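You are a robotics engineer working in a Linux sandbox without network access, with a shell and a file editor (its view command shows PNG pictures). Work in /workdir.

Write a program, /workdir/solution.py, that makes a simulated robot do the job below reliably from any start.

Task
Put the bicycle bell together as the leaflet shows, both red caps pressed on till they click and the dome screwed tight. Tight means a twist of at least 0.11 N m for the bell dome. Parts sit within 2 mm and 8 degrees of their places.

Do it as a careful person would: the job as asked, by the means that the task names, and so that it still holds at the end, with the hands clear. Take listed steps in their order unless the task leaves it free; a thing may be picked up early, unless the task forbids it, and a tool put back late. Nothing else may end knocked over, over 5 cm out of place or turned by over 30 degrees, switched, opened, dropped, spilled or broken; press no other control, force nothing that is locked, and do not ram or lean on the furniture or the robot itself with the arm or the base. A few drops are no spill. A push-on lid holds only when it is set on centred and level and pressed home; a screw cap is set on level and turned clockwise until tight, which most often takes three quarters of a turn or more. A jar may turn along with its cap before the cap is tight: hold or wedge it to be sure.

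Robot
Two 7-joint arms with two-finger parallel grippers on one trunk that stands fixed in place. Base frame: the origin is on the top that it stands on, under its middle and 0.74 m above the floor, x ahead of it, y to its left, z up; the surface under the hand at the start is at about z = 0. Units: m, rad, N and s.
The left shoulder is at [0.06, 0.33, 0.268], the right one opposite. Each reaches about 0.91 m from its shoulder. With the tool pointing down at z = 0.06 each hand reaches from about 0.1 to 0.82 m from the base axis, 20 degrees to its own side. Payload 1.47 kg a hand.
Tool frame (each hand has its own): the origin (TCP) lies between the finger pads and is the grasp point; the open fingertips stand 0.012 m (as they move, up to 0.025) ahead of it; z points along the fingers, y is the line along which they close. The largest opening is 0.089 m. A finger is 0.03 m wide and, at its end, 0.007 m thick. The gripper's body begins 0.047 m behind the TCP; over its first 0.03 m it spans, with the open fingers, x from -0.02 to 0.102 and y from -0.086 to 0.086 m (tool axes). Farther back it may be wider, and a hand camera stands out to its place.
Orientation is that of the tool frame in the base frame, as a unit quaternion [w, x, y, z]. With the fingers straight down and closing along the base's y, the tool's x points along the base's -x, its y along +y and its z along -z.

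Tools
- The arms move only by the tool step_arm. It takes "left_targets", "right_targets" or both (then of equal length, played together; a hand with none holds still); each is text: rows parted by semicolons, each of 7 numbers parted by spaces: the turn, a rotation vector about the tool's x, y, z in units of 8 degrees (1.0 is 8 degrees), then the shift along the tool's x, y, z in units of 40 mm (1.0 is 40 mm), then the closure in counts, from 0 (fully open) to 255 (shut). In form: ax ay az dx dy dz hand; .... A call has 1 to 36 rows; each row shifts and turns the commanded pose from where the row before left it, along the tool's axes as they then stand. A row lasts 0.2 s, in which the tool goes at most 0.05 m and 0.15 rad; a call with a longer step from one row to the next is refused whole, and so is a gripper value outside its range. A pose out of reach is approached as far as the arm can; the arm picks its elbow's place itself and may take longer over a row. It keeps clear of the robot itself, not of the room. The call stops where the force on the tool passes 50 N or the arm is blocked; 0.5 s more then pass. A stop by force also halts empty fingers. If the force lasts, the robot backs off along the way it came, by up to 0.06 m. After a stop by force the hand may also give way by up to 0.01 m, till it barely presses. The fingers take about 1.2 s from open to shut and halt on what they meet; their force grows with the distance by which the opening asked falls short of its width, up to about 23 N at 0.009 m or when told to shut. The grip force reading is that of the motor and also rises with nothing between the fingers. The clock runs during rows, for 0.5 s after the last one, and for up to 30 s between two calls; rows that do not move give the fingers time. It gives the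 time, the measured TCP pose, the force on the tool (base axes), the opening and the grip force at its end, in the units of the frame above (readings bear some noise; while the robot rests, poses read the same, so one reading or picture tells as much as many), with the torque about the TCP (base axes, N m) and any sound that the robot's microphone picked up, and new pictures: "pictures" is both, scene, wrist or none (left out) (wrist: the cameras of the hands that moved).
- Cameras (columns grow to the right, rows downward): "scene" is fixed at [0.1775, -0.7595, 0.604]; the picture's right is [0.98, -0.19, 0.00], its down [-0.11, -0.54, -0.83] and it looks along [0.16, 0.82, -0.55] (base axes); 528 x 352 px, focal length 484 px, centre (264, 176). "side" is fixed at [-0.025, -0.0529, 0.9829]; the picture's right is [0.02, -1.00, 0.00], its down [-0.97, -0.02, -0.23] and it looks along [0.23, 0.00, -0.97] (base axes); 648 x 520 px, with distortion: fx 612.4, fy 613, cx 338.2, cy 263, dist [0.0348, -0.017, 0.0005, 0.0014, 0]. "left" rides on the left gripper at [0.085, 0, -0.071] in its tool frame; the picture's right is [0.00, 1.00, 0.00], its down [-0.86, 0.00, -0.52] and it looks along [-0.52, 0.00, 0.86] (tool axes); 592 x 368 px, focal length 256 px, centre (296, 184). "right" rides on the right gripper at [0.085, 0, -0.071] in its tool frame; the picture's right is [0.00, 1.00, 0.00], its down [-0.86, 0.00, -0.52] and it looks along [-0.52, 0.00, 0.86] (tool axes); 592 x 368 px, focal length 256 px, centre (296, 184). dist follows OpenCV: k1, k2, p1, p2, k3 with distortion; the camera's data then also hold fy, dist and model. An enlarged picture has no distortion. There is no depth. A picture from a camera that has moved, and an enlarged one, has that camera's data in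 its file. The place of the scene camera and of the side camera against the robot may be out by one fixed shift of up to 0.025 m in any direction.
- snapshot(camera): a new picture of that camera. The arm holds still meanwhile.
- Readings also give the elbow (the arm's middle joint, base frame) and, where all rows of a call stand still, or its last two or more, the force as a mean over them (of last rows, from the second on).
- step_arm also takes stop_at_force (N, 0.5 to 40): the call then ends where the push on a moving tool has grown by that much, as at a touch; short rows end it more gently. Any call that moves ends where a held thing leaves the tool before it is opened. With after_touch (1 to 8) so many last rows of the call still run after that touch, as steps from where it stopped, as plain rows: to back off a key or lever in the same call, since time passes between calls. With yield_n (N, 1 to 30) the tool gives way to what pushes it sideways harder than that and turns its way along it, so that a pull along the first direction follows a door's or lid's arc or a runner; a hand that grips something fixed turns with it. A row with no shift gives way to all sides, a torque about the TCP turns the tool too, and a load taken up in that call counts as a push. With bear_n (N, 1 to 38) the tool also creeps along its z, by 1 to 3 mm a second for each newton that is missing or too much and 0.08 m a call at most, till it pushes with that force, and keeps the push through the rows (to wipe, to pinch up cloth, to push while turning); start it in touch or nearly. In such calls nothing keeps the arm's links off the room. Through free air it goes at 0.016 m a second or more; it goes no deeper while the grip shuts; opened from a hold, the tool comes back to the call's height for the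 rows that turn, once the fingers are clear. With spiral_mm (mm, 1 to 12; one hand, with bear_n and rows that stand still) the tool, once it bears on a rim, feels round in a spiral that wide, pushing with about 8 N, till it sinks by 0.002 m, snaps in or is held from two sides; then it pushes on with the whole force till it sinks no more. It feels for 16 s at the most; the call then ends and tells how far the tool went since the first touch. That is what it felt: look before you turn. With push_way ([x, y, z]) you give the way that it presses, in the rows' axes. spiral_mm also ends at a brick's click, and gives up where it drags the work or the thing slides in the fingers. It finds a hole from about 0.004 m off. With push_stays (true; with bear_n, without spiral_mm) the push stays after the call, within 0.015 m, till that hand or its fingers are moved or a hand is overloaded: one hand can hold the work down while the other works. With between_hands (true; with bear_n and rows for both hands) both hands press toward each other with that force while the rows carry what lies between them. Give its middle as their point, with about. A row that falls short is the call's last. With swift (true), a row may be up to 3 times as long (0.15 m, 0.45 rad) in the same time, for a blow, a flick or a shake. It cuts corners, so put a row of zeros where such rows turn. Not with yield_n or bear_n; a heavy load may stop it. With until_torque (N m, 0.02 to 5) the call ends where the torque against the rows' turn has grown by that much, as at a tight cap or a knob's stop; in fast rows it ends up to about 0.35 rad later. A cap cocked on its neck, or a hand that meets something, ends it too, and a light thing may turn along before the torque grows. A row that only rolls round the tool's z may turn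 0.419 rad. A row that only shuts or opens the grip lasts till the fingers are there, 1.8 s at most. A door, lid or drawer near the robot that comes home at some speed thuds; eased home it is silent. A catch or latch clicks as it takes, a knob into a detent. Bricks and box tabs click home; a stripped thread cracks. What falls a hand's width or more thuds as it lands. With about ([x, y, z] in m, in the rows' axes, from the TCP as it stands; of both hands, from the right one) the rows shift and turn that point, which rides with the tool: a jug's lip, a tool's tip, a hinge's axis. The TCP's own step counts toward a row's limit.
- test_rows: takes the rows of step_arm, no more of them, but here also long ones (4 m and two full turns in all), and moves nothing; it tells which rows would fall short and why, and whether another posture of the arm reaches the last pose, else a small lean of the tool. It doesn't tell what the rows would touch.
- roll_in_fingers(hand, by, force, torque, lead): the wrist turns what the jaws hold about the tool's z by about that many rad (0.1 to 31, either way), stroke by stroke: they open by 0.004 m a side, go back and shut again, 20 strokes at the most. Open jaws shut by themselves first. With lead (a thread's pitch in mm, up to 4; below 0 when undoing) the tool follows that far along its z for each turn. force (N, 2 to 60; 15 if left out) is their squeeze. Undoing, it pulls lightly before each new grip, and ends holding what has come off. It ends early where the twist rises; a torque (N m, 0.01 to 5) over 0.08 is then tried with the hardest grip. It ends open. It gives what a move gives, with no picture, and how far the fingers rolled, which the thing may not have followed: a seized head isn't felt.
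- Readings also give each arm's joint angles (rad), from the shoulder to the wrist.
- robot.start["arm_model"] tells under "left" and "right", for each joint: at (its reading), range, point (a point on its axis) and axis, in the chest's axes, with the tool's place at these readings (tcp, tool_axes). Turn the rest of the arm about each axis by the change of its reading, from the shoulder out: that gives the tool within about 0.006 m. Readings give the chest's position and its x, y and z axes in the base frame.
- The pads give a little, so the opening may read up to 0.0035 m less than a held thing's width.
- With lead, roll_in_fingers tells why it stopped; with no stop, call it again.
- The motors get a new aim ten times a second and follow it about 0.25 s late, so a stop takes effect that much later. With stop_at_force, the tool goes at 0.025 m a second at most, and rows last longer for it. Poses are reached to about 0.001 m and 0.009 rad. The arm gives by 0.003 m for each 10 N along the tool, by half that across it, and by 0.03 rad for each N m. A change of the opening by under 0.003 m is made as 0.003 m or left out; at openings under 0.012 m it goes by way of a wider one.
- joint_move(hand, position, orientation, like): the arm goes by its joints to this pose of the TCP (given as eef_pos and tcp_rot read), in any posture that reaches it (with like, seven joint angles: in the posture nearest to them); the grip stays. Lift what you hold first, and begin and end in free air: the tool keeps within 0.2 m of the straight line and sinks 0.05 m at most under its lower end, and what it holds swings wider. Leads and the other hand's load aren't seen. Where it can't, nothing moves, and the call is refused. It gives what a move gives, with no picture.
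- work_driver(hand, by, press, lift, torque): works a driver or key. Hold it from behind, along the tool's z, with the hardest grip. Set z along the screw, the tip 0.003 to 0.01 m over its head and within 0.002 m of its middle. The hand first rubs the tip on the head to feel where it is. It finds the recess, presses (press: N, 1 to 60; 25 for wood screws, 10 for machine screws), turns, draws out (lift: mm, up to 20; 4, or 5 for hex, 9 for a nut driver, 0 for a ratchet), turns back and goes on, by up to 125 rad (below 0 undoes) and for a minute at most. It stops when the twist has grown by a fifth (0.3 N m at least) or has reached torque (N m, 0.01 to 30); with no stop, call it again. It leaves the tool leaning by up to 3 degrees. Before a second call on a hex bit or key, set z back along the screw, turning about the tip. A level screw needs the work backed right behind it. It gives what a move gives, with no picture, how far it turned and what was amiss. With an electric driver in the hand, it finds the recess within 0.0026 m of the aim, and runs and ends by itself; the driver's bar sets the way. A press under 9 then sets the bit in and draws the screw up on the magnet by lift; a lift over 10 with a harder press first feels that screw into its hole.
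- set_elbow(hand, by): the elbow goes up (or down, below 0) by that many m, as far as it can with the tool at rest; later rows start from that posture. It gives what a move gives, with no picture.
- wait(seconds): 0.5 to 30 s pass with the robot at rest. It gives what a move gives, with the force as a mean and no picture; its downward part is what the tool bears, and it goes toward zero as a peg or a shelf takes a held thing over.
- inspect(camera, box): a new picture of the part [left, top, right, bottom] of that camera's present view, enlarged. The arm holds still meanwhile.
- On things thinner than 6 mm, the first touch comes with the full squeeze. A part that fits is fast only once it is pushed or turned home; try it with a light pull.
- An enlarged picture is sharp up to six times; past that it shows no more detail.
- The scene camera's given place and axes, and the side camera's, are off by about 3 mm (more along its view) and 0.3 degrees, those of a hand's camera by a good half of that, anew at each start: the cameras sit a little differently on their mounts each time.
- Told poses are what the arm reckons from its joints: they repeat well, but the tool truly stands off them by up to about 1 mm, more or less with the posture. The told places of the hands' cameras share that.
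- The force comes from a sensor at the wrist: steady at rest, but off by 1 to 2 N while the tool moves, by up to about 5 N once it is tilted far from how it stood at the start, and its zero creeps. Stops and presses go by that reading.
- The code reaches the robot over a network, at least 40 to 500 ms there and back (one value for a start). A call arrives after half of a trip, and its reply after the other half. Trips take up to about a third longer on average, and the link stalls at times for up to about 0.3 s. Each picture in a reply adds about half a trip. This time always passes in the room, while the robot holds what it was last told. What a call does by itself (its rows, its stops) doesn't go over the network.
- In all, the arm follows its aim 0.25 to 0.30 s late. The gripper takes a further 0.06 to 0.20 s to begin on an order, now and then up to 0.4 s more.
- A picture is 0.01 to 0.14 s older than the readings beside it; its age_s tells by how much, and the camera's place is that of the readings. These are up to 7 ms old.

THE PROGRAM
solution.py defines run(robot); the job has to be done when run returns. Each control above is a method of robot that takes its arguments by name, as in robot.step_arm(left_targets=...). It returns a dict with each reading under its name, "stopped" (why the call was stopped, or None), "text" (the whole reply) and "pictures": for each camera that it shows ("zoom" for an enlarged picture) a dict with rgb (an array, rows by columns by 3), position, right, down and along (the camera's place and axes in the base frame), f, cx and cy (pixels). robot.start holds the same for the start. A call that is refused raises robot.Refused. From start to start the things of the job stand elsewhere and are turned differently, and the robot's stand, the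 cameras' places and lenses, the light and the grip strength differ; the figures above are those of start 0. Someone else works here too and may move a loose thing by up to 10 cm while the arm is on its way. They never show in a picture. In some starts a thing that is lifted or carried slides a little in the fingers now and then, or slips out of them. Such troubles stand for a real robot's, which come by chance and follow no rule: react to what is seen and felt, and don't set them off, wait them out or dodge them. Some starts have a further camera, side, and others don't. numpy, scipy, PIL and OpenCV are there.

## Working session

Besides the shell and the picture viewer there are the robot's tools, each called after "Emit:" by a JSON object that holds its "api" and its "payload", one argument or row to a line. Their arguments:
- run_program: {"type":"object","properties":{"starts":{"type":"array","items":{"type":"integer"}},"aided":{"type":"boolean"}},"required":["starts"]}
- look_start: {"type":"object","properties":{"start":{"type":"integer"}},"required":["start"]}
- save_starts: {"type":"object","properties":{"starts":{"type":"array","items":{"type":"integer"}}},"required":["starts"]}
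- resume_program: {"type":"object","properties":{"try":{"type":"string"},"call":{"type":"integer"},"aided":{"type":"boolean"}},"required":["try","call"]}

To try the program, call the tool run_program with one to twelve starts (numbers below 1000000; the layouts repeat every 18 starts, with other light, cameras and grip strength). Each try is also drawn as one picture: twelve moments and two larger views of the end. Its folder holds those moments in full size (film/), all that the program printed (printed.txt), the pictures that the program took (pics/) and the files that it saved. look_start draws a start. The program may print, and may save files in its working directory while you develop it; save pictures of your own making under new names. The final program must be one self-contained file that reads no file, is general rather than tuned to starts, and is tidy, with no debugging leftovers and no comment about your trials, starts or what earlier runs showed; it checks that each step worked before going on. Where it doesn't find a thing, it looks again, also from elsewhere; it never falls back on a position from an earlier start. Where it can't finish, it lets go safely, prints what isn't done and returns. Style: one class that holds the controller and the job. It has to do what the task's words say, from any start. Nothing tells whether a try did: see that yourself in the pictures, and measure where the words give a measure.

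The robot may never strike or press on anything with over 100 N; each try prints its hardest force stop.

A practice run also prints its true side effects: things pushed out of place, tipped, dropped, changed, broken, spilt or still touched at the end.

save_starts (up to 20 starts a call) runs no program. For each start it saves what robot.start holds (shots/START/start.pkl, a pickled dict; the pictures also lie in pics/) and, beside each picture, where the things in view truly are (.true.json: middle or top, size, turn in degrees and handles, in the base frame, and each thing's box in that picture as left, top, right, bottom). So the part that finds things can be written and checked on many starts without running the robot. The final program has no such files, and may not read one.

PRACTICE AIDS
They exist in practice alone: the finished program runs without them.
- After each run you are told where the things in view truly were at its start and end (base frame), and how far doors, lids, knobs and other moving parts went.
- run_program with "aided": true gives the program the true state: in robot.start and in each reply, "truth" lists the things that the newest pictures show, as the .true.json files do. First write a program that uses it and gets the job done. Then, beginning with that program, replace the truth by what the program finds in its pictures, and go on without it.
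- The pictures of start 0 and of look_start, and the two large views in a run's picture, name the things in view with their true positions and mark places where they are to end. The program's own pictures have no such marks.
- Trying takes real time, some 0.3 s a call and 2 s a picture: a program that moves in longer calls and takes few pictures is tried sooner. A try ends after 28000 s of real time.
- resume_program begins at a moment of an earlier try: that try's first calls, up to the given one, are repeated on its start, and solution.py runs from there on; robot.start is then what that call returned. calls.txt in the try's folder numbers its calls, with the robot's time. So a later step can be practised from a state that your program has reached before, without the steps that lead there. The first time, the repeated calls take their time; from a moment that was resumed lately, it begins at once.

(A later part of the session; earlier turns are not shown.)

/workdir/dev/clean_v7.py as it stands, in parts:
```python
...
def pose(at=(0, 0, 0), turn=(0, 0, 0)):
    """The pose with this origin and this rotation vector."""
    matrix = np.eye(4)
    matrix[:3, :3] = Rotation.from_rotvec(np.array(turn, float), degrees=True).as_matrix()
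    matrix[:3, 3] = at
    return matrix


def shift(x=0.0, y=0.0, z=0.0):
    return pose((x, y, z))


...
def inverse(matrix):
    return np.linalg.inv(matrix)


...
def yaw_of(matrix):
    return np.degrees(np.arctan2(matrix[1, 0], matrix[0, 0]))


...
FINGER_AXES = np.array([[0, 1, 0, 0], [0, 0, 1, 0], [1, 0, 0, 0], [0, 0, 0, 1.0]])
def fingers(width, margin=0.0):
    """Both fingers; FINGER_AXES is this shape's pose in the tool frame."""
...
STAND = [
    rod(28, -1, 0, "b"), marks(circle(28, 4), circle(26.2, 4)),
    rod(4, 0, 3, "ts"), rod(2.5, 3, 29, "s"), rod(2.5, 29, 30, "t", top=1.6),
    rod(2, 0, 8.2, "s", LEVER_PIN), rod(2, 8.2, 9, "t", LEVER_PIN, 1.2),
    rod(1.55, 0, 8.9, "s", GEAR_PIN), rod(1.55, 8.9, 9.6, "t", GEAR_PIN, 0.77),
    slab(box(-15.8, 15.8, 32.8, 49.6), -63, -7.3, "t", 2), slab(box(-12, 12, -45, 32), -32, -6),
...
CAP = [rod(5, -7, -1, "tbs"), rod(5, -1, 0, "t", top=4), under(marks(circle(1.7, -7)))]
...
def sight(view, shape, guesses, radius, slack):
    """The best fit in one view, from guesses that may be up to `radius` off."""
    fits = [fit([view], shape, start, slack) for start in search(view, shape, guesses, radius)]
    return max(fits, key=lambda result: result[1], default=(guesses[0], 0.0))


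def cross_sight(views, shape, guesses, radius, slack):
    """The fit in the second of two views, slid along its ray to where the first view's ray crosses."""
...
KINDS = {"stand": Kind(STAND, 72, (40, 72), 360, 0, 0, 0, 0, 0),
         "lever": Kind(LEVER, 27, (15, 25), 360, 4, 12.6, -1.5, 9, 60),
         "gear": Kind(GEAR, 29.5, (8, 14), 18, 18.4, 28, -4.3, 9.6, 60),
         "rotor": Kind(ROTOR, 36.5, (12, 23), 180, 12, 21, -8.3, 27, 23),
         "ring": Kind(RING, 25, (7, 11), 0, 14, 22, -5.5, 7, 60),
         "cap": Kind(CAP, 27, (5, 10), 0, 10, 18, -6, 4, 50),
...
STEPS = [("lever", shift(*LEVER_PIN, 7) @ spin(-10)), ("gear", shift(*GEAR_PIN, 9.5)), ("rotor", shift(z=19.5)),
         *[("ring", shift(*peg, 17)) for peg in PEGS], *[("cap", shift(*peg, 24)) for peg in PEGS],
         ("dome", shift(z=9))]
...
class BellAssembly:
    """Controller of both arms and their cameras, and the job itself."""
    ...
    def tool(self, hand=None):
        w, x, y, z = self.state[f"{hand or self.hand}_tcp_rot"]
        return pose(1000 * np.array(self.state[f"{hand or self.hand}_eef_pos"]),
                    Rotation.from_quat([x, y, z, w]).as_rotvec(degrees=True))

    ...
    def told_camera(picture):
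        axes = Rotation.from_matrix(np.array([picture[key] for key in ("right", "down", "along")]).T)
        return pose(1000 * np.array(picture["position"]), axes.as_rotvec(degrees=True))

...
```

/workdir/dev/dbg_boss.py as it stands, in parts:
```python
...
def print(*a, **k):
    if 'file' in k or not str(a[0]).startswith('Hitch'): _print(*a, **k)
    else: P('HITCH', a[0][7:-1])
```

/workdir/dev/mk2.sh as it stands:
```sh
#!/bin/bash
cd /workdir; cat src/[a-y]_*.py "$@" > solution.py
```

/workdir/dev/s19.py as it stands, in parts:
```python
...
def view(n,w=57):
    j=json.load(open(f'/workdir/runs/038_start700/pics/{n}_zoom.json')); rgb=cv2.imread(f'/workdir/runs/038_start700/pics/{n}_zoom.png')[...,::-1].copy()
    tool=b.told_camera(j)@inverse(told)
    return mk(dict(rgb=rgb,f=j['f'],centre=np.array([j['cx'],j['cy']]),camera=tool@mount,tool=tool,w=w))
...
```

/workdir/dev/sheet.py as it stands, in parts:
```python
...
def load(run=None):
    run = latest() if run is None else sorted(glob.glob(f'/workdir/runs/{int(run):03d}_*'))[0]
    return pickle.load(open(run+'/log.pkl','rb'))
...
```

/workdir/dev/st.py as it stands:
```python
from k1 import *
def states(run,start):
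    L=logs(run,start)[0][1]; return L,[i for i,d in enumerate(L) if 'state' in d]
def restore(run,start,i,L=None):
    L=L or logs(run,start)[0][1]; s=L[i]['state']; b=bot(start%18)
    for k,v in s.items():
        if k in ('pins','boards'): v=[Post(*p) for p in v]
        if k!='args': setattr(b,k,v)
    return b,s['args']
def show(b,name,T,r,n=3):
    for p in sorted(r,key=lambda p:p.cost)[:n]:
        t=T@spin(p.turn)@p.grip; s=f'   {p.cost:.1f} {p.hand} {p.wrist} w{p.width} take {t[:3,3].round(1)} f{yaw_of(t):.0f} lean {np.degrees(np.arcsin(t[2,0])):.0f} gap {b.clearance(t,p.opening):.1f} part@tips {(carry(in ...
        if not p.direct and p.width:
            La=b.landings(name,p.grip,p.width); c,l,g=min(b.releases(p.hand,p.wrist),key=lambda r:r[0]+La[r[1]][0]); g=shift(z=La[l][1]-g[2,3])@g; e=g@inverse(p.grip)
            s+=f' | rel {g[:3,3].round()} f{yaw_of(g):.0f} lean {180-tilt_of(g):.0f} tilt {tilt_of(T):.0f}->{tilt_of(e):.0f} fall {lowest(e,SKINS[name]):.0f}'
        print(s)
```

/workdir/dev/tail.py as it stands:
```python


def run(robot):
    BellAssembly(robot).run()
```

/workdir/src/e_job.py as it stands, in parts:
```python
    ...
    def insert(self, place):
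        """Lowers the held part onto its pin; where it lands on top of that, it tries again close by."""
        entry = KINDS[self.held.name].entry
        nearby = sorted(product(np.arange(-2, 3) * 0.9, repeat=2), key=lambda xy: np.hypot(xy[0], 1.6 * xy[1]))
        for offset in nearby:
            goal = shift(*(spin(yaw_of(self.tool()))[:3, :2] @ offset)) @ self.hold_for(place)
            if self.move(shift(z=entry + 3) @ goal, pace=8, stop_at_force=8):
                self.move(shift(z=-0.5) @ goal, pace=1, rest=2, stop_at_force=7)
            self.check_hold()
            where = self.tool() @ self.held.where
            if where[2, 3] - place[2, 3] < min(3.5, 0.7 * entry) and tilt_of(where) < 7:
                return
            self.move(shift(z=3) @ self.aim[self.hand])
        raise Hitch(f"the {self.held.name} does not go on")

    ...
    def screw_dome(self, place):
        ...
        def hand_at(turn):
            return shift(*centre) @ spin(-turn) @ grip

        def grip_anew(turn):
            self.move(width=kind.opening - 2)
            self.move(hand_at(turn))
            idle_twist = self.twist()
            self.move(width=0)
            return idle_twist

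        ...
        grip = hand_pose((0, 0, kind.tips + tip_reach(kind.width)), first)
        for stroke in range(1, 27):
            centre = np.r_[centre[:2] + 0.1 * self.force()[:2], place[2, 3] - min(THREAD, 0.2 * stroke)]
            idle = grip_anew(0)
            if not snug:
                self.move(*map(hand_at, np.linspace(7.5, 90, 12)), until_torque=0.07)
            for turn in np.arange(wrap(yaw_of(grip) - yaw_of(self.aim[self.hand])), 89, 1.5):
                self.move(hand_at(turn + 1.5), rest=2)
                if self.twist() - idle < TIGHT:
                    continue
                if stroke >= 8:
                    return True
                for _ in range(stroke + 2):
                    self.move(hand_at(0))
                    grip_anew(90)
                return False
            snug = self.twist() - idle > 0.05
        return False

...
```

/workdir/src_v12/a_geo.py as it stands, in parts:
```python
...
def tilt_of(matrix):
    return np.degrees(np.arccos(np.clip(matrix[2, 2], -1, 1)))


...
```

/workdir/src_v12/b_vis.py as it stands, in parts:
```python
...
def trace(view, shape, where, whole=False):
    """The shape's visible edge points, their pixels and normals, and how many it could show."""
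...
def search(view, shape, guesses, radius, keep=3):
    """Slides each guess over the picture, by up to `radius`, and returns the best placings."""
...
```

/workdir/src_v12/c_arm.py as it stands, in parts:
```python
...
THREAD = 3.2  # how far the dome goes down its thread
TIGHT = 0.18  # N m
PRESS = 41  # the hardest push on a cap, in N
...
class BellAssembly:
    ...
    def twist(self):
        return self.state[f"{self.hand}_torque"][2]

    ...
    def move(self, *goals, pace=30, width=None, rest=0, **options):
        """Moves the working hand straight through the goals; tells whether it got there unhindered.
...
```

```bash
cd /workdir && cat > /tmp/c.py <<'E'
import glob,re,collections,numpy as np
V=lambda s:np.array([float(x) for x in s.split()])
S=[];C=[]
for f in sorted(glob.glob('runs/0[2-5]*_start*/trace.txt')):
    if int(f.split('/')[1][:3])<27: continue
    t=open(f).read()
    s=[(*V(m[1]),float(m[2])) for m in re.finditer(r'cross_sight stand \S+ \S+ at \[(.*?)\] yaw \S+ tilt \S+ q (\S+)',t)]
    S+=s
    for p in t.split('== place cap')[1:]:
        p=re.split(r'SEATED cap|HITCH|   sight cap',p,maxsplit=1)[0]
        st=re.search(r'cross_sight stand \S+ \S+ at \[(.*?)\] yaw \S+ tilt \S+ q (\S+)',p)
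        if not st: continue
        m=re.search(r'fit cap \S+ at \[(.*?)\]',p[st.end():])
        if m: C.append((*V(m[1]),V(st[1])[2]))
S=np.array(S);C=np.array(C); P=[0,1,5,25,50,75,95,99,100]
np.set_printoptions(precision=2,suppress=True,linewidth=160)
print(len(S),'stand x',np.percentile(S[:,0],P),'\n y',np.percentile((S[:,1]+35)%50-25,P),'\n z',np.percentile(S[:,2],P),'\n q',np.percentile(S[:,3],P))
print(len(C),'cap z',np.percentile(C[:,2],P), 'corr',np.corrcoef(C[:,2],C[:,3])[0,1], 'std',C[:,2].std(),(C[:,2]-C[:,3]).std())
E
python /tmp/c.py; grep -n "def cross_sight" -A16 src/*.py | cut -d- -f3-; ls runs/059_start1009/pics | grep zoom.png | head -60 | tr '\n' ' ' | sed 's/_zoom.png//g'; head -20 dev/ex.py
```

```text
789 stand x [233.11 233.99 234.32 234.69 235.   235.3  235.91 236.46 236.7 ] 
 y [-1.37 -1.2  -0.85 -0.27  0.08  0.33  0.97  1.53  2.23] 
 z [69.97 70.17 70.5  71.03 71.39 71.76 72.29 72.6  72.94] 
 q [0.38 0.54 0.6  0.74 0.81 0.85 0.88 0.89 0.91]
85 cap z [95.01 95.03 95.37 95.71 95.93 96.26 96.85 97.32 97.7 ] corr 0.6306408043029459 std 0.471919792610396 0.44470862121783433
src/b_vis.py:120:def cross_sight(views, shape, guesses, radius, slack):
    """The fit in the second of two views, slid along its ray to where the first view's ray crosses."""
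    (first, first_share), (where, share) = (sight(view, shape, guesses, radius, slack) for view in views)
    rays = np.array([fitted[:3, 3] - view["camera"][:3, 3] for fitted, view in zip((first, where), views)])
    rays /= np.linalg.norm(rays, axis=1)[:, None]
    gap = (first - where)[:3, 3]
    slides = np.linalg.solve(rays @ rays.T + 0.003 * np.eye(2), rays @ gap)
    if first_share < 0.5 or np.linalg.norm(gap - slides @ rays) > 1.5:
        return where, min(share, first_share, 0.4)
    return shift(*slides[1] * rays[1]) @ where, share


def support(view, shape, where):
    """The share of a shape's edges that a view shows, in the direction in which it shows fewest."""
    _, pixels, normals, _ = trace(view, shape, where)
    offset, contrast = nearest_edges(view, pixels, normals, 2.5)
    weights = (normals @ np.array([spin(angle)[:2, 0] for angle in range(0, 180, 15)]).T) ** 4
011 013 018 019 020 021 022 023 024 025 026 027 029 030 031 032 037 042 044 049 052 059 066 069 070 073 078 083 089 092 099 106 109 110 113 118 123 127 134 137 144 151 153 154 158 162 169 172 178 185 187 188 192 196 204 207 213 220 222 223 from st import *
def examine(name,L,i,place,verbose=4,screens=[]):
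    kind=KINDS[name]; middle=(SKINS[name].min(0)+SKINS[name].max(0))/2; prepare=crisp if name=='dome' else dict
    slack=(10,10,10,15,15,15 if kind.period else .1); least=.72 if name=="dome" else .55
    V=[mk(L[i]),mk(L[i+1])]
    for v in V: v['screens']=v['screens']+screens
    first=prepare(V[0]); guesses=[shift(*place)@w@shift(*-middle) for w in ways_up(kind.period)]
    def D(vs,f): return [(tuple(w[:3,3].round().astype(int).tolist()),round(tilt_of(w)),round(fit(vs,kind.shape,w,(.01,)*6,spans=(2.5,))[1],2),sum(len(trace(v,kind.shape,w)[0]) for v in vs),'R'*int(can_rest(w,SKINS[name]))) for w in f[:verbose]]
    fits=fullest([first],kind.shape,search(first,kind.shape,guesses,10,120),slack,least)[:12]
    print('  1:',D([first],fits))
    if not fits: return
    views=[prepare(V[1]),first]; crossed=[cross_sight(views,kind.shape,[w],20,slack)[0] for w in fits]
    r=fullest(views,kind.shape,crossed,slack,least); print('  2:',D(views,r)); return r
def cases(run,start,name):
    import re
    for l in open(f'/workdir/runs/{run:03d}_start{start}/trace.txt'):
        m=re.match(r'   EXAMINE (\w+) \[(.*?)\] v(\d+)-(\d+) \[',l)
        if m and m.group(1)==name: yield int(m.group(3)),np.array(m.group(2).split(),float)
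if __name__=='__main__':
  for s,name,sel in ((410,'dome',(144,151,173,180,213)),(411,'dome',(139,146,172)),(408,'dome',(164,169,174,179,194)),(406,'dome',(138,144)),(413,'ring',(165,))):
```

```bash
cd /workdir && cat > /tmp/o.py <<'E'
import json,sys,numpy as np,cv2
from PIL import Image
src=open('/workdir/dev/clean_v7.py').read(); exec(src)
np.set_printoptions(precision=2,suppress=True,linewidth=160)
d='runs/059_start1009/pics/'
def cam(j): return BellAssembly.told_camera(j)
TM=cam({'position':[.085,0,-.071],'right':[0,1,0],'down':[-.857,0,-.515],'along':[-.515,0,.857]})
def view(n,mount,w):
    j=json.load(open(f'{d}{n:03d}_zoom.json')); rgb=np.asarray(Image.open(f'{d}{n:03d}_zoom.png').convert('RGB')); tool=cam(j)@inverse(TM)
    return {'rgb':rgb,'soft':cv2.GaussianBlur(np.sqrt(np.float32(rgb)+4),(0,0),1),'f':j['f'],'centre':np.array([j['cx'],j['cy']]),'camera':tool@mount,'tool':tool,'screens':[(fingers(w,.3),tool@FINGER_AXES)]}
print(view(306,TM,10)['tool'][:3,3], view(42,TM,10)['tool'][:3,3],view(44,TM,10)['tool'][:3,3])
stand=shift(235,-60,72)
built=lambda k:[(KINDS[n].shape,stand@s) for n,s in STEPS[:k]]
for a,b,k,w in ((66,69,0,4),(106,109,1,18),(151,153,2,12),(185,187,3,14),(220,222,4,14),(252,254,5,10),(268,270,6,0),(299,301,6,10)):
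    vs=[view(n,TM,w) for n in (a,b)]
    for v in vs: v['screens']+=built(k)
    T,q=cross_sight(vs,STAND,[stand],5,(3,3,3,.1,.1,1))
    print(a,b,vs[1]['tool'][:3,3],round(yaw_of(vs[1]['tool'])),T[:3,3],round(q,2),[(lambda r:(r[0][:3,3],round(float(r[1]),2)))(sight(v,STAND,[stand],5,(3,3,3,.1,.1,1))) for v in vs])
for n in (302,306):
    v=view(n,TM,9.9); g=v['tool']@pose((10.14,0,19.96),(119.49,-119.07,-15.79)); g=shift(*g[:3,3]); T,q=sight(v,CAP,[g],3,(3,3,3,3,3,.1)); print(n,T[:3,3],q,g[:3,3])
E
python /tmp/o.py
```

```text
[233.94 -78.3  120.04] [ 339.67 -198.86  339.33] [ 339.78 -198.86  340.32]
66 69 [195.2  -58.6  132.59] 80 [234.45 -60.8   71.05] 0.83 [(array([234.19, -60.78,  71.29]), 0.85), (array([234.47, -60.89,  70.91]), 0.83)]
106 109 [238.08 -80.14 134.02] -72 [235.17 -57.53  70.49] 0.64 [(array([235.38, -57.68,  71.66]), 0.86), (array([235.36, -58.22,  71.4 ]), 0.64)]
151 153 [235.01 -59.72 157.6 ] 90 [234.83 -61.28  70.63] 0.82 [(array([234.8 , -61.2 ,  71.79]), 0.77), (array([234.83, -60.94,  71.25]), 0.82)]
185 187 [236.33 -35.95 137.03] -90 [235.43 -56.51  71.18] 0.81 [(array([236.16, -56.84,  72.55]), 0.7), (array([235.45, -57.12,  72.5 ]), 0.81)]
220 222 [233.78 -78.87 139.86] 90 [234.84 -61.88  70.54] 0.87 [(array([234.56, -61.6 ,  71.27]), 0.82), (array([234.83, -61.42,  71.18]), 0.87)]
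252 254 [234.7  -41.21 143.19] 90 [234.87 -60.85  70.85] 0.54 [(array([235.13, -60.77,  71.48]), 0.72), (array([234.87, -60.66,  71.22]), 0.54)]
268 270 [234.61 -37.25 145.88] 89 [234.81 -61.3   70.67] 0.76 [(array([234.64, -61.11,  71.77]), 0.77), (array([234.81, -60.9 ,  71.19]), 0.76)]
299 301 [234.65 -78.94 143.73] 90 [234.73 -61.84  70.61] 0.87 [(array([234.38, -61.5 ,  71.45]), 0.81), (array([234.73, -61.41,  71.23]), 0.87)]
302 [235.21 -75.86 121.71] 0.8117647058823529 [234.77 -74.28 121.92]
306 [234.44 -75.13  97.97] 0.7831325301204819 [233.99 -73.59  98.15]
```

```bash
cd /workdir && cat > /tmp/c.py <<'E'
import glob,re,collections,numpy as np
V=lambda s:np.array([float(x) for x in s.split()])
H=[]
for f in sorted(glob.glob('runs/0[2-5]*_start*/trace.txt')):
    if int(f.split('/')[1][:3])<25: continue
    for p in open(f).read().split('== place cap')[1:]:
        full=p; p=re.split(r'SEATED cap|HITCH|   sight cap',p,maxsplit=1)[0]
        st=re.search(r'cross_sight stand',p)
        if not st: continue
        M=r'\d+ move . \[(.*?)\] \S+ err \[(.*?)\] F [^\n]*\n((?:   fit cap[^\n]*\n)+)'
        a=list(re.finditer(M,p[:st.start()-3])); b=re.search(M,p[st.end():])
        if not a or not b: continue
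        a=a[-1]; best=lambda s:max(((float(q),V(x)[2]) for x,q in re.findall(r'at \[(.*?)\].*? q (\S+)',s)))[1]
        place=V(b[1])[2]+.5-(V(a[1])[2]-V(a[2])[2]-best(a[3])); h=best(b[3])-place; H.append(h)
        if h>1.3: print(f,round(h,1),b[0][:130].replace('\n',' '),'|',re.search(r'(SEATED cap \S+|HITCH.*)',full)[0])
print(len(H),np.percentile(H,[0,5,50,95,98,100]).round(1))
E
python /tmp/c.py
python - <<'E'
def sub(p,a,b):
    s=open(p).read()
    if b in s: print('already'); return
    assert s.count(a)==1,(p,a); open(p,'w').write(s.replace(a,b))
sub('/workdir/src/e_job.py','min(3.5, 0.7 * entry)','min(3.5, entry - 2.2)')
sub('/workdir/src/e_job.py','''                if self.twist() - idle < TIGHT:
                    continue
                if stroke >= 8:
                    return True
                for _ in range(stroke + 2):
                    self.move(hand_at(0))
                    grip_anew(90)
                return False
''','''                if stroke < 8 and self.twist() - idle >= BINDING:
                    for _ in range(stroke + 2):
                        self.move(hand_at(0))
                        grip_anew(90)
                    return False
                if self.twist() - idle >= TIGHT:
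                    return True
''')
sub('/workdir/src/c_arm.py','TIGHT = 0.18  # N m','TIGHT, BINDING = 0.18, 0.12  # the twist on a dome that is home and on one that is cocked, in N m')
E
```

```text
runs/048_start828/trace.txt 2.6 1049 move r [235.6 -74.7 113.4] 90 err [-1.4  0.2 -3. ] F [-1.  -1.4 -2.4] Tz 0.11 w 10.0 [ 13   1  51 136 -14  71 -18] FAIL  stop | SEATED cap 1.0
110 [-0.6 -0.1  0.4  1.   1.1  2.6]
```

```bash
cd /workdir && dev/mk2.sh dev/tail.py && python -m py_compile solution.py && cp solution.py dev/clean_v8.py && rm -rf src_v13 && cp -r src src_v13 && awk 'length>120' solution.py | wc -l; diff dev/clean_v7.py solution.py
```

```text
0
608c608
< TIGHT = 0.18  # N m
---
> TIGHT, BINDING = 0.18, 0.12  # the twist on a dome that is home and on one that is cocked, in N m
1445c1445
<             if where[2, 3] - place[2, 3] < min(3.5, 0.7 * entry) and tilt_of(where) < 7:
---
>             if where[2, 3] - place[2, 3] < min(3.5, entry - 2.2) and tilt_of(where) < 7:
1504,1506c1504,1509
<                 if self.twist() - idle < TIGHT:
<                     continue
<                 if stroke >= 8:
---
>                 if stroke < 8 and self.twist() - idle >= BINDING:
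>                     for _ in range(stroke + 2):
>                         self.move(hand_at(0))
>                         grip_anew(90)
>                     return False
>                 if self.twist() - idle >= TIGHT:
1508,1511d1510
<                 for _ in range(stroke + 2):
<                     self.move(hand_at(0))
<                     grip_anew(90)
<                 return False
```

Emit:
{"api": "run_program", "payload": {
  "starts": [1011,1013,1014,1015,1016,1017,1018,1019,1020,1021,1022,1027]
}}

```text
start 1011: the program ran to its end; ended at 646 s after 395 calls; force stops 0; side effects: none; picture: runs/061_start1011/film.png
truly, at the start (base frame, m): thumb lever middle [0.272, 0.092, 0.027], turned -114.0 degrees; white gear middle [0.217, 0.119, 0.025], turned -114.0 degrees; yellow striker rotor middle [0.173, 0.139, 0.029], turned -114.0 degrees; brass striker ring middle [0.254, -0.167, 0.024], turned -83.0 degrees; brass striker ring middle [0.26, -0.219, 0.024], turned -83.0 degrees; red peg cap middle [0.208, -0.173, 0.024], turned -83.0 degrees; red peg cap middle [0.215, -0.225, 0.024], turned -83.0 degrees; bell dome middle [0.105, -0.103, 0.015], turned 58.0 degrees; bell leaflet middle [0.529, -0.141, 0.133], turned -102.0 degrees; gear board middle [0.228, 0.114, 0.014], turned -114.0 degrees; dome board middle [0.273, -0.191, 0.013], turned -83.0 degrees; rusty sprocket middle [0.293, -0.372, 0.026], turned -90.0 degrees; black sprocket middle [0.217, -0.336, 0.026], turned -90.0 degrees; gold sprocket middle [0.217, -0.412, 0.026], turned -90.0 degrees; red knurled ring middle [0.293, -0.452, 0.026], turned -90.0 degrees; sprocket board middle [0.255, -0.412, 0.014], turned -90.0 degrees
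truly, at the end (base frame, m): thumb lever middle [0.212, -0.064, 0.079], turned -90.0 degrees; white gear middle [0.235, -0.074, 0.077], turned -144.0 degrees; yellow striker rotor middle [0.235, -0.06, 0.084], turned -89.0 degrees; brass striker ring middle [0.235, -0.045, 0.087], turned -33.0 degrees; brass striker ring middle [0.236, -0.075, 0.087], turned -101.0 degrees; red peg cap middle [0.235, -0.044, 0.093], turned -105.0 degrees; red peg cap middle [0.235, -0.075, 0.093], turned -37.0 degrees; bell dome middle [0.235, -0.06, 0.094], turned 112.0 degrees
The bell is put together.

start 1013: the program ran to its end; ended at 742 s after 421 calls; force stops 0; side effects: none; picture: runs/061_start1013/film.png
truly, at the start (base frame, m): thumb lever middle [0.245, 0.079, 0.027], turned -101.0 degrees; white gear middle [0.185, 0.094, 0.025], turned -101.0 degrees; yellow striker rotor middle [0.138, 0.103, 0.029], turned -101.0 degrees; brass striker ring middle [0.224, -0.183, 0.024], turned -92.0 degrees; brass striker ring middle [0.222, -0.234, 0.024], turned -92.0 degrees; red peg cap middle [0.178, -0.181, 0.024], turned -92.0 degrees; red peg cap middle [0.176, -0.233, 0.024], turned -92.0 degrees; bell dome middle [0.35, 0.013, 0.015], turned -156.0 degrees; red scrap tray middle [0.24, -0.795, 0.013], turned -90.0 degrees; cassette leaflet middle [0.504, -0.62, 0.133], turned -90.0 degrees; new silver sprocket middle [0.217, -0.488, 0.026], turned -90.0 degrees; bell leaflet middle [0.536, -0.159, 0.133], turned -90.0 degrees; red knurled ring middle [0.293, -0.452, 0.026], turned -90.0 degrees; gold sprocket middle [0.217, -0.412, 0.026], turned -90.0 degrees; gear board middle [0.197, 0.091, 0.014], turned -101.0 degrees; sprocket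 board middle [0.255, -0.412, 0.014], turned -90.0 degrees
truly, at the end (base frame, m): thumb lever middle [0.212, -0.064, 0.079], turned -90.0 degrees; white gear middle [0.235, -0.074, 0.077], turned -145.0 degrees; yellow striker rotor middle [0.235, -0.06, 0.084], turned -92.0 degrees; brass striker ring middle [0.235, -0.044, 0.087], turned -94.0 degrees; brass striker ring middle [0.235, -0.074, 0.087], turned -5.0 degrees; red peg cap middle [0.235, -0.044, 0.093], turned 150.0 degrees; red peg cap middle [0.234, -0.075, 0.093], turned -38.0 degrees; bell dome middle [0.235, -0.06, 0.094], turned 163.0 degrees
The bell is put together.

start 1014: the program ran to its end; ended at 809 s after 404 calls; force stops 0; side effects: none; picture: runs/061_start1014/film.png
truly, at the start (base frame, m): thumb lever middle [0.22, 0.178, 0.027], turned -67.0 degrees; white gear middle [0.162, 0.155, 0.025], turned -67.0 degrees; yellow striker rotor middle [0.118, 0.136, 0.029], turned -67.0 degrees; brass striker ring middle [0.212, -0.09, 0.024], turned -95.0 degrees; brass striker ring middle [0.207, -0.141, 0.024], turned -95.0 degrees; red peg cap middle [0.166, -0.085, 0.024], turned -95.0 degrees; red peg cap middle [0.162, -0.137, 0.024], turned -95.0 degrees; bell dome middle [0.327, 0.011, 0.015], turned 28.0 degrees; bell leaflet middle [0.515, -0.049, 0.133], turned -83.0 degrees; rusty sprocket middle [0.293, -0.272, 0.026], turned -90.0 degrees; black sprocket middle [0.217, -0.236, 0.026], turned -90.0 degrees; red knurled ring middle [0.293, -0.352, 0.026], turned -90.0 degrees; dome board middle [0.226, -0.117, 0.013], turned -95.0 degrees; sprocket board middle [0.255, -0.312, 0.014], turned -90.0 degrees; gold sprocket middle [0.217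, -0.312, 0.026], turned -90.0 degrees; gear board middle [0.173, 0.16, 0.014], turned -67.0 degrees
truly, at the end (base frame, m): thumb lever middle [0.212, 0.036, 0.079], turned -88.0 degrees; white gear middle [0.235, 0.026, 0.077], turned -146.0 degrees; yellow striker rotor middle [0.235, 0.04, 0.084], turned 89.0 degrees; brass striker ring middle [0.235, 0.025, 0.087], turned -123.0 degrees; bell dome middle [0.235, 0.04, 0.094], turned 83.0 degrees
The bell is put together.

start 1015: the program ran to its end; ended at 739 s after 450 calls; force stops 0; side effects: none; picture: runs/061_start1015/film.png
truly, at the start (base frame, m): thumb lever middle [0.291, 0.131, 0.027], turned -69.0 degrees; white gear middle [0.233, 0.111, 0.025], turned -69.0 degrees; yellow striker rotor middle [0.188, 0.094, 0.029], turned -69.0 degrees; brass striker ring middle [0.248, -0.193, 0.024], turned -93.0 degrees; brass striker ring middle [0.246, -0.245, 0.024], turned -93.0 degrees; red peg cap middle [0.202, -0.191, 0.024], turned -93.0 degrees; red peg cap middle [0.2, -0.243, 0.024], turned -93.0 degrees; bell dome middle [0.081, -0.164, 0.015], turned -27.0 degrees; rusty sprocket middle [0.293, -0.372, 0.026], turned -90.0 degrees; black sprocket middle [0.217, -0.336, 0.026], turned -90.0 degrees; dome board middle [0.263, -0.22, 0.013], turned -93.0 degrees; red knurled ring middle [0.293, -0.452, 0.026], turned -90.0 degrees; gold sprocket middle [0.217, -0.412, 0.026], turned -90.0 degrees; sprocket board middle [0.255, -0.412, 0.014], turned -90.0 degrees; bell leaflet middle [0.515, 0.009, 0.133], turned -101.0 degrees; new silver sprocket middle [0.217, -0.488, 0.026], turned -90.0 degrees
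truly, at the end (base frame, m): thumb lever middle [0.212, -0.064, 0.079], turned -93.0 degrees; white gear middle [0.235, -0.074, 0.077], turned -180.0 degrees; yellow striker rotor middle [0.235, -0.06, 0.084], turned -90.0 degrees; brass striker ring middle [0.235, -0.045, 0.087], turned -52.0 degrees; brass striker ring middle [0.236, -0.074, 0.087], turned 169.0 degrees; red peg cap middle [0.235, -0.044, 0.093], turned -111.0 degrees; red peg cap middle [0.235, -0.075, 0.093], turned -40.0 degrees; bell dome middle [0.235, -0.06, 0.094], turned -94.0 degrees
The bell is put together.

start 1016: the program ran to its end; ended at 633 s after 401 calls; force stops 0; side effects: none; picture: runs/061_start1016/film.png
truly, at the start (base frame, m): thumb lever middle [0.272, 0.08, 0.027], turned -105.0 degrees; white gear middle [0.214, 0.098, 0.025], turned -105.0 degrees; yellow striker rotor middle [0.167, 0.111, 0.029], turned -105.0 degrees; brass striker ring middle [0.255, -0.161, 0.024], turned -67.0 degrees; brass striker ring middle [0.276, -0.209, 0.024], turned -67.0 degrees; red peg cap middle [0.213, -0.179, 0.024], turned -67.0 degrees; red peg cap middle [0.233, -0.227, 0.024], turned -67.0 degrees; bell dome middle [0.066, -0.088, 0.015], turned -78.0 degrees; rusty sprocket middle [0.293, -0.372, 0.026], turned -90.0 degrees; red knurled ring middle [0.293, -0.452, 0.026], turned -90.0 degrees; black sprocket middle [0.217, -0.336, 0.026], turned -90.0 degrees; sprocket board middle [0.255, -0.412, 0.014], turned -90.0 degrees; gold sprocket middle [0.217, -0.412, 0.026], turned -90.0 degrees; dome board middle [0.28, -0.179, 0.013], turned -67.0 degrees; cassette leaflet middle [0.504, -0.62, 0.133], turned -90.0 degrees; new silver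 sprocket middle [0.217, -0.488, 0.026], turned -90.0 degrees
truly, at the end (base frame, m): thumb lever middle [0.212, -0.064, 0.079], turned -90.0 degrees; white gear middle [0.235, -0.074, 0.077], turned -144.0 degrees; yellow striker rotor middle [0.235, -0.06, 0.084], turned -93.0 degrees; brass striker ring middle [0.235, -0.044, 0.087], turned 3.0 degrees; brass striker ring middle [0.234, -0.075, 0.087], turned -94.0 degrees; red peg cap middle [0.236, -0.044, 0.093], turned -91.0 degrees; red peg cap middle [0.234, -0.075, 0.093], turned -163.0 degrees; bell dome middle [0.235, -0.06, 0.094], turned 0.0 degrees
The bell is put together.

start 1017: the program ran to its end; ended at 1228 s after 695 calls; force stops 0; side effects: none; picture: runs/061_start1017/film.png
truly, at the start (base frame, m): thumb lever middle [0.267, 0.194, 0.027], turned -108.0 degrees; white gear middle [0.209, 0.214, 0.025], turned -108.0 degrees; yellow striker rotor middle [0.164, 0.229, 0.029], turned -108.0 degrees; brass striker ring middle [0.224, -0.082, 0.024], turned -86.0 degrees; brass striker ring middle [0.228, -0.133, 0.024], turned -86.0 degrees; red peg cap middle [0.179, -0.085, 0.024], turned -86.0 degrees; red peg cap middle [0.182, -0.137, 0.024], turned -86.0 degrees; bell dome middle [0.308, 0.013, 0.015], turned -158.0 degrees; bell leaflet middle [0.51, 0.048, 0.133], turned -79.0 degrees; dome board middle [0.242, -0.106, 0.013], turned -86.0 degrees; gear board middle [0.221, 0.211, 0.014], turned -108.0 degrees; black sprocket middle [0.217, -0.236, 0.026], turned -90.0 degrees; rusty sprocket middle [0.293, -0.272, 0.026], turned -90.0 degrees
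truly, at the end (base frame, m): thumb lever middle [0.212, 0.036, 0.079], turned -90.0 degrees; white gear middle [0.235, 0.026, 0.077], turned -161.0 degrees; yellow striker rotor middle [0.235, 0.04, 0.084], turned 89.0 degrees; brass striker ring middle [0.235, 0.055, 0.087], turned -111.0 degrees; brass striker ring middle [0.234, 0.024, 0.087], turned -123.0 degrees; red peg cap middle [0.235, 0.056, 0.093], turned -118.0 degrees; red peg cap middle [0.235, 0.025, 0.093], turned -61.0 degrees; bell dome middle [0.235, 0.04, 0.094], turned -127.0 degrees
Hitch: the cap does not go on.
Hitch: the cap does not go on.
The bell is put together.

start 1018: the program ran to its end; ended at 832 s after 443 calls; force stops 0; side effects: none; picture: runs/061_start1018/film.png
truly, at the start (base frame, m): thumb lever middle [0.25, 0.61, 0.027], turned -78.0 degrees; white gear middle [0.19, 0.599, 0.025], turned -78.0 degrees; yellow striker rotor middle [0.143, 0.59, 0.029], turned -78.0 degrees; brass striker ring middle [0.28, 0.309, 0.024], turned -84.0 degrees; brass striker ring middle [0.286, 0.258, 0.024], turned -84.0 degrees; red peg cap middle [0.235, 0.304, 0.024], turned -84.0 degrees; red peg cap middle [0.24, 0.253, 0.024], turned -84.0 degrees; bell dome middle [0.358, 0.358, 0.021], turned -138.0 degrees; cassette leaflet middle [0.504, -0.12, 0.133], turned -90.0 degrees; red knurled ring middle [0.293, 0.048, 0.026], turned -90.0 degrees; rusty sprocket middle [0.293, 0.128, 0.026], turned -90.0 degrees; sprocket board middle [0.255, 0.088, 0.014], turned -90.0 degrees; new silver sprocket middle [0.217, 0.012, 0.026], turned -90.0 degrees; gold sprocket middle [0.217, 0.088, 0.026], turned -90.0 degrees; gear board middle [0.201,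 0.602, 0.014], turned -78.0 degrees; black sprocket middle [0.217, 0.164, 0.026], turned -90.0 degrees
truly, at the end (base frame, m): thumb lever middle [0.212, 0.436, 0.079], turned -91.0 degrees; white gear middle [0.235, 0.426, 0.077], turned -180.0 degrees; yellow striker rotor middle [0.235, 0.44, 0.084], turned -87.0 degrees; brass striker ring middle [0.235, 0.455, 0.087], turned 24.0 degrees; brass striker ring middle [0.237, 0.425, 0.087], turned -149.0 degrees; red peg cap middle [0.234, 0.456, 0.093], turned -106.0 degrees; red peg cap middle [0.236, 0.425, 0.093], turned 34.0 degrees; bell dome middle [0.235, 0.44, 0.094], turned 156.0 degrees
The bell is put together.

start 1019: the program ran to its end; ended at 708 s after 406 calls; force stops 0; side effects: none; picture: runs/061_start1019/film.png
truly, at the start (base frame, m): thumb lever middle [0.287, 0.141, 0.027], turned -74.0 degrees; white gear middle [0.227, 0.125, 0.025], turned -74.0 degrees; yellow striker rotor middle [0.181, 0.112, 0.029], turned -74.0 degrees; brass striker ring middle [0.159, -0.148, 0.024], turned -113.0 degrees; brass striker ring middle [0.139, -0.196, 0.024], turned -113.0 degrees; red peg cap middle [0.117, -0.13, 0.024], turned -113.0 degrees; red peg cap middle [0.097, -0.178, 0.024], turned -113.0 degrees; bell dome middle [0.32, -0.125, 0.015], turned -123.0 degrees; bell leaflet middle [0.546, -0.053, 0.133], turned -83.0 degrees; gear board middle [0.239, 0.129, 0.014], turned -74.0 degrees; rusty sprocket middle [0.293, -0.372, 0.026], turned -90.0 degrees; black sprocket middle [0.217, -0.336, 0.026], turned -90.0 degrees; dome board middle [0.164, -0.178, 0.013], turned -113.0 degrees; gold sprocket middle [0.217, -0.412, 0.026], turned -90.0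 degrees; red knurled ring middle [0.293, -0.452, 0.026], turned -90.0 degrees; sprocket board middle [0.255, -0.412, 0.014], turned -90.0 degrees
truly, at the end (base frame, m): thumb lever middle [0.212, -0.064, 0.079], turned -89.0 degrees; white gear middle [0.235, -0.074, 0.077], turned -178.0 degrees; yellow striker rotor middle [0.235, -0.06, 0.084], turned -88.0 degrees; brass striker ring middle [0.235, -0.044, 0.087], turned -133.0 degrees; brass striker ring middle [0.236, -0.074, 0.087], turned -90.0 degrees; red peg cap middle [0.235, -0.044, 0.093], turned -158.0 degrees; red peg cap middle [0.235, -0.075, 0.093], turned -90.0 degrees; bell dome middle [0.235, -0.06, 0.094], turned -67.0 degrees
The bell is put together.

start 1020: the program ran to its end; ended at 649 s after 387 calls; force stops 0; side effects: none; picture: runs/061_start1020/film.png
truly, at the start (base frame, m): thumb lever middle [0.329, 0.104, 0.027], turned -89.0 degrees; white gear middle [0.267, 0.105, 0.025], turned -89.0 degrees; yellow striker rotor middle [0.219, 0.104, 0.029], turned -89.0 degrees; brass striker ring middle [0.151, -0.173, 0.024], turned -87.0 degrees; brass striker ring middle [0.154, -0.225, 0.024], turned -87.0 degrees; red peg cap middle [0.105, -0.175, 0.024], turned -87.0 degrees; red peg cap middle [0.108, -0.227, 0.024], turned -87.0 degrees; bell dome middle [0.32, -0.176, 0.015], turned -96.0 degrees; rusty sprocket middle [0.293, -0.372, 0.026], turned -90.0 degrees; black sprocket middle [0.217, -0.336, 0.026], turned -90.0 degrees; red knurled ring middle [0.293, -0.452, 0.026], turned -90.0 degrees; gold sprocket middle [0.217, -0.412, 0.026], turned -90.0 degrees; gear board middle [0.279, 0.105, 0.014], turned -89.0 degrees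; sprocket board middle [0.255, -0.412, 0.014], turned -90.0 degrees; bell leaflet middle [0.542, -0.099, 0.133], turned -90.0 degrees; new silver sprocket middle [0.217, -0.488, 0.026], turned -90.0 degrees
truly, at the end (base frame, m): thumb lever middle [0.212, -0.064, 0.079], turned -91.0 degrees; white gear middle [0.235, -0.074, 0.077], turned -147.0 degrees; yellow striker rotor middle [0.235, -0.06, 0.084], turned -93.0 degrees; brass striker ring middle [0.236, -0.044, 0.087], turned 81.0 degrees; brass striker ring middle [0.235, -0.074, 0.087], turned -74.0 degrees; red peg cap middle [0.236, -0.044, 0.093], turned 103.0 degrees; red peg cap middle [0.234, -0.075, 0.093], turned -64.0 degrees; bell dome middle [0.235, -0.06, 0.094], turned -111.0 degrees
The bell is put together.

start 1021: the program ran to its end; ended at 637 s after 405 calls; force stops 0; side effects: none; picture: runs/061_start1021/film.png
truly, at the start (base frame, m): thumb lever middle [0.293, 0.657, 0.027], turned -71.0 degrees; white gear middle [0.234, 0.639, 0.025], turned -71.0 degrees; yellow striker rotor middle [0.188, 0.624, 0.029], turned -71.0 degrees; brass striker ring middle [0.27, 0.359, 0.024], turned -84.0 degrees; brass striker ring middle [0.276, 0.307, 0.024], turned -84.0 degrees; red peg cap middle [0.224, 0.354, 0.024], turned -84.0 degrees; red peg cap middle [0.23, 0.302, 0.024], turned -84.0 degrees; bell dome middle [0.13, 0.455, 0.015], turned -179.0 degrees; cassette leaflet middle [0.504, -0.07, 0.133], turned -90.0 degrees; red knurled ring middle [0.293, 0.098, 0.026], turned -90.0 degrees; gear board middle [0.245, 0.643, 0.014], turned -71.0 degrees; rusty sprocket middle [0.293, 0.178, 0.026], turned -90.0 degrees; new silver sprocket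 middle [0.217, 0.062, 0.026], turned -90.0 degrees; sprocket board middle [0.255, 0.138, 0.014], turned -90.0 degrees; gold sprocket middle [0.217, 0.138, 0.026], turned -90.0 degrees; black sprocket middle [0.217, 0.214, 0.026], turned -90.0 degrees
truly, at the end (base frame, m): thumb lever middle [0.212, 0.486, 0.079], turned -90.0 degrees; white gear middle [0.235, 0.476, 0.077], turned -178.0 degrees; yellow striker rotor middle [0.235, 0.49, 0.084], turned -89.0 degrees; brass striker ring middle [0.235, 0.506, 0.087], turned -15.0 degrees; brass striker ring middle [0.235, 0.475, 0.087], turned 16.0 degrees; red peg cap middle [0.235, 0.475, 0.093], turned -109.0 degrees; bell dome middle [0.235, 0.49, 0.094], turned -50.0 degrees
The bell is put together.

start 1022: the program ran to its end; ended at 932 s after 457 calls; force stops 0; side effects: none; picture: runs/061_start1022/film.png
truly, at the start (base frame, m): thumb lever middle [0.238, 0.603, 0.027], turned -121.0 degrees; white gear middle [0.186, 0.636, 0.025], turned -121.0 degrees; yellow striker rotor middle [0.145, 0.66, 0.029], turned -121.0 degrees; brass striker ring middle [0.267, 0.331, 0.024], turned -75.0 degrees; brass striker ring middle [0.281, 0.281, 0.024], turned -75.0 degrees; red peg cap middle [0.223, 0.319, 0.024], turned -75.0 degrees; red peg cap middle [0.236, 0.269, 0.024], turned -75.0 degrees; bell dome middle [0.144, 0.46, 0.015], turned 98.0 degrees; red knurled ring middle [0.293, 0.048, 0.026], turned -90.0 degrees; rusty sprocket middle [0.293, 0.128, 0.026], turned -90.0 degrees; new silver sprocket middle [0.217, 0.012, 0.026], turned -90.0 degrees; gold sprocket middle [0.217, 0.088, 0.026], turned -90.0 degrees; sprocket board middle [0.255, 0.088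, 0.014], turned -90.0 degrees; cassette leaflet middle [0.504, -0.12, 0.133], turned -90.0 degrees; black sprocket middle [0.217, 0.164, 0.026], turned -90.0 degrees; gear board middle [0.196, 0.63, 0.014], turned -121.0 degrees
truly, at the end (base frame, m): thumb lever middle [0.213, 0.436, 0.079], turned -87.0 degrees; white gear middle [0.235, 0.426, 0.077], turned -162.0 degrees; yellow striker rotor middle [0.235, 0.44, 0.084], turned -90.0 degrees; brass striker ring middle [0.235, 0.455, 0.087], turned -93.0 degrees; brass striker ring middle [0.235, 0.425, 0.087], turned -2.0 degrees; red peg cap middle [0.235, 0.456, 0.093], turned 151.0 degrees; red peg cap middle [0.235, 0.425, 0.093], turned 99.0 degrees; bell dome middle [0.235, 0.44, 0.094], turned 10.0 degrees
Hitch: the fingers cannot get round the dome.
The bell is put together.

start 1027: the program ran to its end; ended at 687 s after 430 calls; force stops 0; side effects: none; picture: runs/061_start1027/film.png
truly, at the start (base frame, m): thumb lever middle [0.272, 0.14, 0.027], turned -72.0 degrees; white gear middle [0.212, 0.123, 0.025], turned -72.0 degrees; yellow striker rotor middle [0.167, 0.109, 0.029], turned -72.0 degrees; brass striker ring middle [0.219, -0.181, 0.024], turned -99.0 degrees; brass striker ring middle [0.211, -0.232, 0.024], turned -99.0 degrees; red peg cap middle [0.174, -0.174, 0.024], turned -99.0 degrees; red peg cap middle [0.165, -0.225, 0.024], turned -99.0 degrees; bell dome middle [0.13, -0.027, 0.015], turned 137.0 degrees; bell leaflet middle [0.533, 0.045, 0.133], turned -99.0 degrees; rusty sprocket middle [0.293, -0.372, 0.026], turned -90.0 degrees; black sprocket middle [0.217, -0.336, 0.026], turned -90.0 degrees; dome board middle [0.231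, -0.209, 0.013], turned -99.0 degrees; red knurled ring middle [0.293, -0.452, 0.026], turned -90.0 degrees; sprocket board middle [0.255, -0.412, 0.014], turned -90.0 degrees; gear board middle [0.224, 0.127, 0.014], turned -72.0 degrees; cassette leaflet middle [0.504, -0.62, 0.133], turned -90.0 degrees
truly, at the end (base frame, m): thumb lever middle [0.212, -0.064, 0.079], turned -90.0 degrees; white gear middle [0.235, -0.074, 0.077], turned -178.0 degrees; yellow striker rotor middle [0.235, -0.06, 0.084], turned 87.0 degrees; brass striker ring middle [0.235, -0.044, 0.087], turned -97.0 degrees; brass striker ring middle [0.234, -0.074, 0.087], turned -84.0 degrees; red peg cap middle [0.236, -0.044, 0.093], turned 66.0 degrees; red peg cap middle [0.234, -0.075, 0.093], turned -52.0 degrees; bell dome middle [0.235, -0.06, 0.094], turned 144.0 degrees
The bell is put together.
```

```bash
cd /workdir && cat > /tmp/o2.py <<'E'
import json,sys,glob,numpy as np,cv2
from PIL import Image
exec(open('/workdir/dev/clean_v8.py').read())
np.set_printoptions(precision=1,suppress=True,linewidth=160)
d='runs/061_start1017/pics/'
cam=BellAssembly.told_camera
TM=cam({'position':[.085,0,-.071],'right':[0,1,0],'down':[-.857,0,-.515],'along':[-.515,0,.857]})
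out=[]
for f in sorted(glob.glob(d+'*_zoom.json')):
    n=int(f.split('/')[-1][:3]); T=cam(json.load(open(f)))@inverse(TM)
    if 215<n<660 and T[2,3]<160: out.append('%d:%.1f,%.1f,%.1f/%d/%d'%(n,*T[:3,3],yaw_of(T),180-tilt_of(T)))
print('  '.join(out))
E
python /tmp/o2.py
```

```text
218:202.1,-76.3,144.0/-66/0  220:230.4,-140.5,79.1/-66/0  227:231.6,-138.6,63.0/-66/0  236:235.9,18.7,135.6/-89/0  237:235.9,18.6,135.7/-89/0  240:236.5,18.8,106.8/-89/0  244:236.0,18.7,136.5/-89/0  251:210.8,-15.1,144.0/-65/0  253:174.0,-80.4,78.5/-65/0  260:176.4,-77.2,63.3/-65/0  268:236.7,63.3,135.7/-89/0  269:236.7,63.2,135.8/-89/0  273:236.1,63.5,112.1/-89/0  277:236.7,63.8,112.3/-89/0  281:236.8,61.4,112.7/-89/0  285:236.5,62.6,112.4/-89/0  289:238.0,62.7,112.6/-89/0  294:236.9,62.3,112.6/-89/0  298:238.6,62.9,112.3/-89/0  302:237.0,60.5,113.0/-89/0  306:238.4,60.9,113.0/-89/0  311:237.8,63.4,112.3/-89/0  315:237.5,59.6,114.9/-89/0  319:237.2,63.6,112.1/-89/0  323:239.3,62.8,112.7/-89/0  327:237.6,59.2,115.7/-89/0  332:239.3,59.0,115.5/-89/0  336:236.4,60.7,112.8/-89/0  340:240.4,60.9,115.5/-89/0  344:236.6,62.5,112.5/-89/0  348:239.9,61.9,113.0/-89/0  352:236.7,60.0,113.4/-89/0  357:239.6,59.5,115.4/-89/0  361:236.3,62.8,112.5/-89/0  365:239.9,62.1,112.8/-89/0  369:236.8,58.4,114.7/-89/0  373:239.4,58.6,115.7/-89/0  397:274.8,333.5,144.1/5/1  399:313.7,397.9,60.4/5/1  406:313.9,398.4,43.9/5/0  415:235.7,63.2,139.7/-89/0  416:235.7,63.2,139.8/-89/0  419:236.5,63.7,114.0/-89/0  423:236.7,63.4,140.1/-89/0  430:236.9,63.4,143.4/-93/0  444:155.4,-81.4,144.3/-65/0  446:184.0,-145.1,78.8/-65/0  452:186.0,-142.1,63.4/-65/0  461:235.9,18.9,135.3/-89/0  462:235.9,18.8,135.4/-89/0  465:235.3,18.0,111.7/-89/0  469:235.6,18.6,111.9/-89/0  473:235.8,17.7,111.6/-89/0  477:234.8,18.0,111.9/-89/0  481:236.2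,19.1,112.8/-89/0  486:234.5,18.5,111.9/-89/0  490:235.7,18.4,111.8/-89/0  494:234.7,15.8,112.8/-89/0  498:237.3,15.2,112.9/-89/0  502:236.5,17.6,111.8/-89/0  506:237.3,12.9,112.7/-89/0  510:234.0,20.2,112.9/-89/0  515:236.5,18.7,112.0/-89/0  519:234.9,16.1,112.6/-89/0  523:237.1,15.2,112.8/-89/0  527:234.7,17.8,112.2/-89/0  531:238.6,16.4,113.1/-89/0  535:234.2,17.7,112.0/-89/0  539:237.7,17.1,113.1/-89/0  543:234.2,14.8,112.8/-89/0  547:238.0,14.9,113.0/-89/0  552:234.5,17.5,112.0/-89/1  556:238.6,16.6,113.1/-89/0  560:234.5,12.7,112.6/-89/1  564:237.2,16.5,112.6/-89/0  587:258.9,339.7,144.4/30/2  589:319.4,375.1,59.7/30/2  596:320.0,375.3,43.6/30/0  604:235.7,18.2,139.2/-89/0  605:235.7,18.1,139.3/-89/0  608:236.0,18.1,113.7/-89/0  612:235.8,18.5,139.3/-89/0  620:235.2,18.9,143.6/-90/0  634:235.6,19.0,142.8/-90/0  641:197.9,41.8,133.5/-99/0  648:237.9,25.6,144.1/-8/0  650:306.9,13.2,57.7/-8/0  656:307.8,13.9,42.0/-8/0
```

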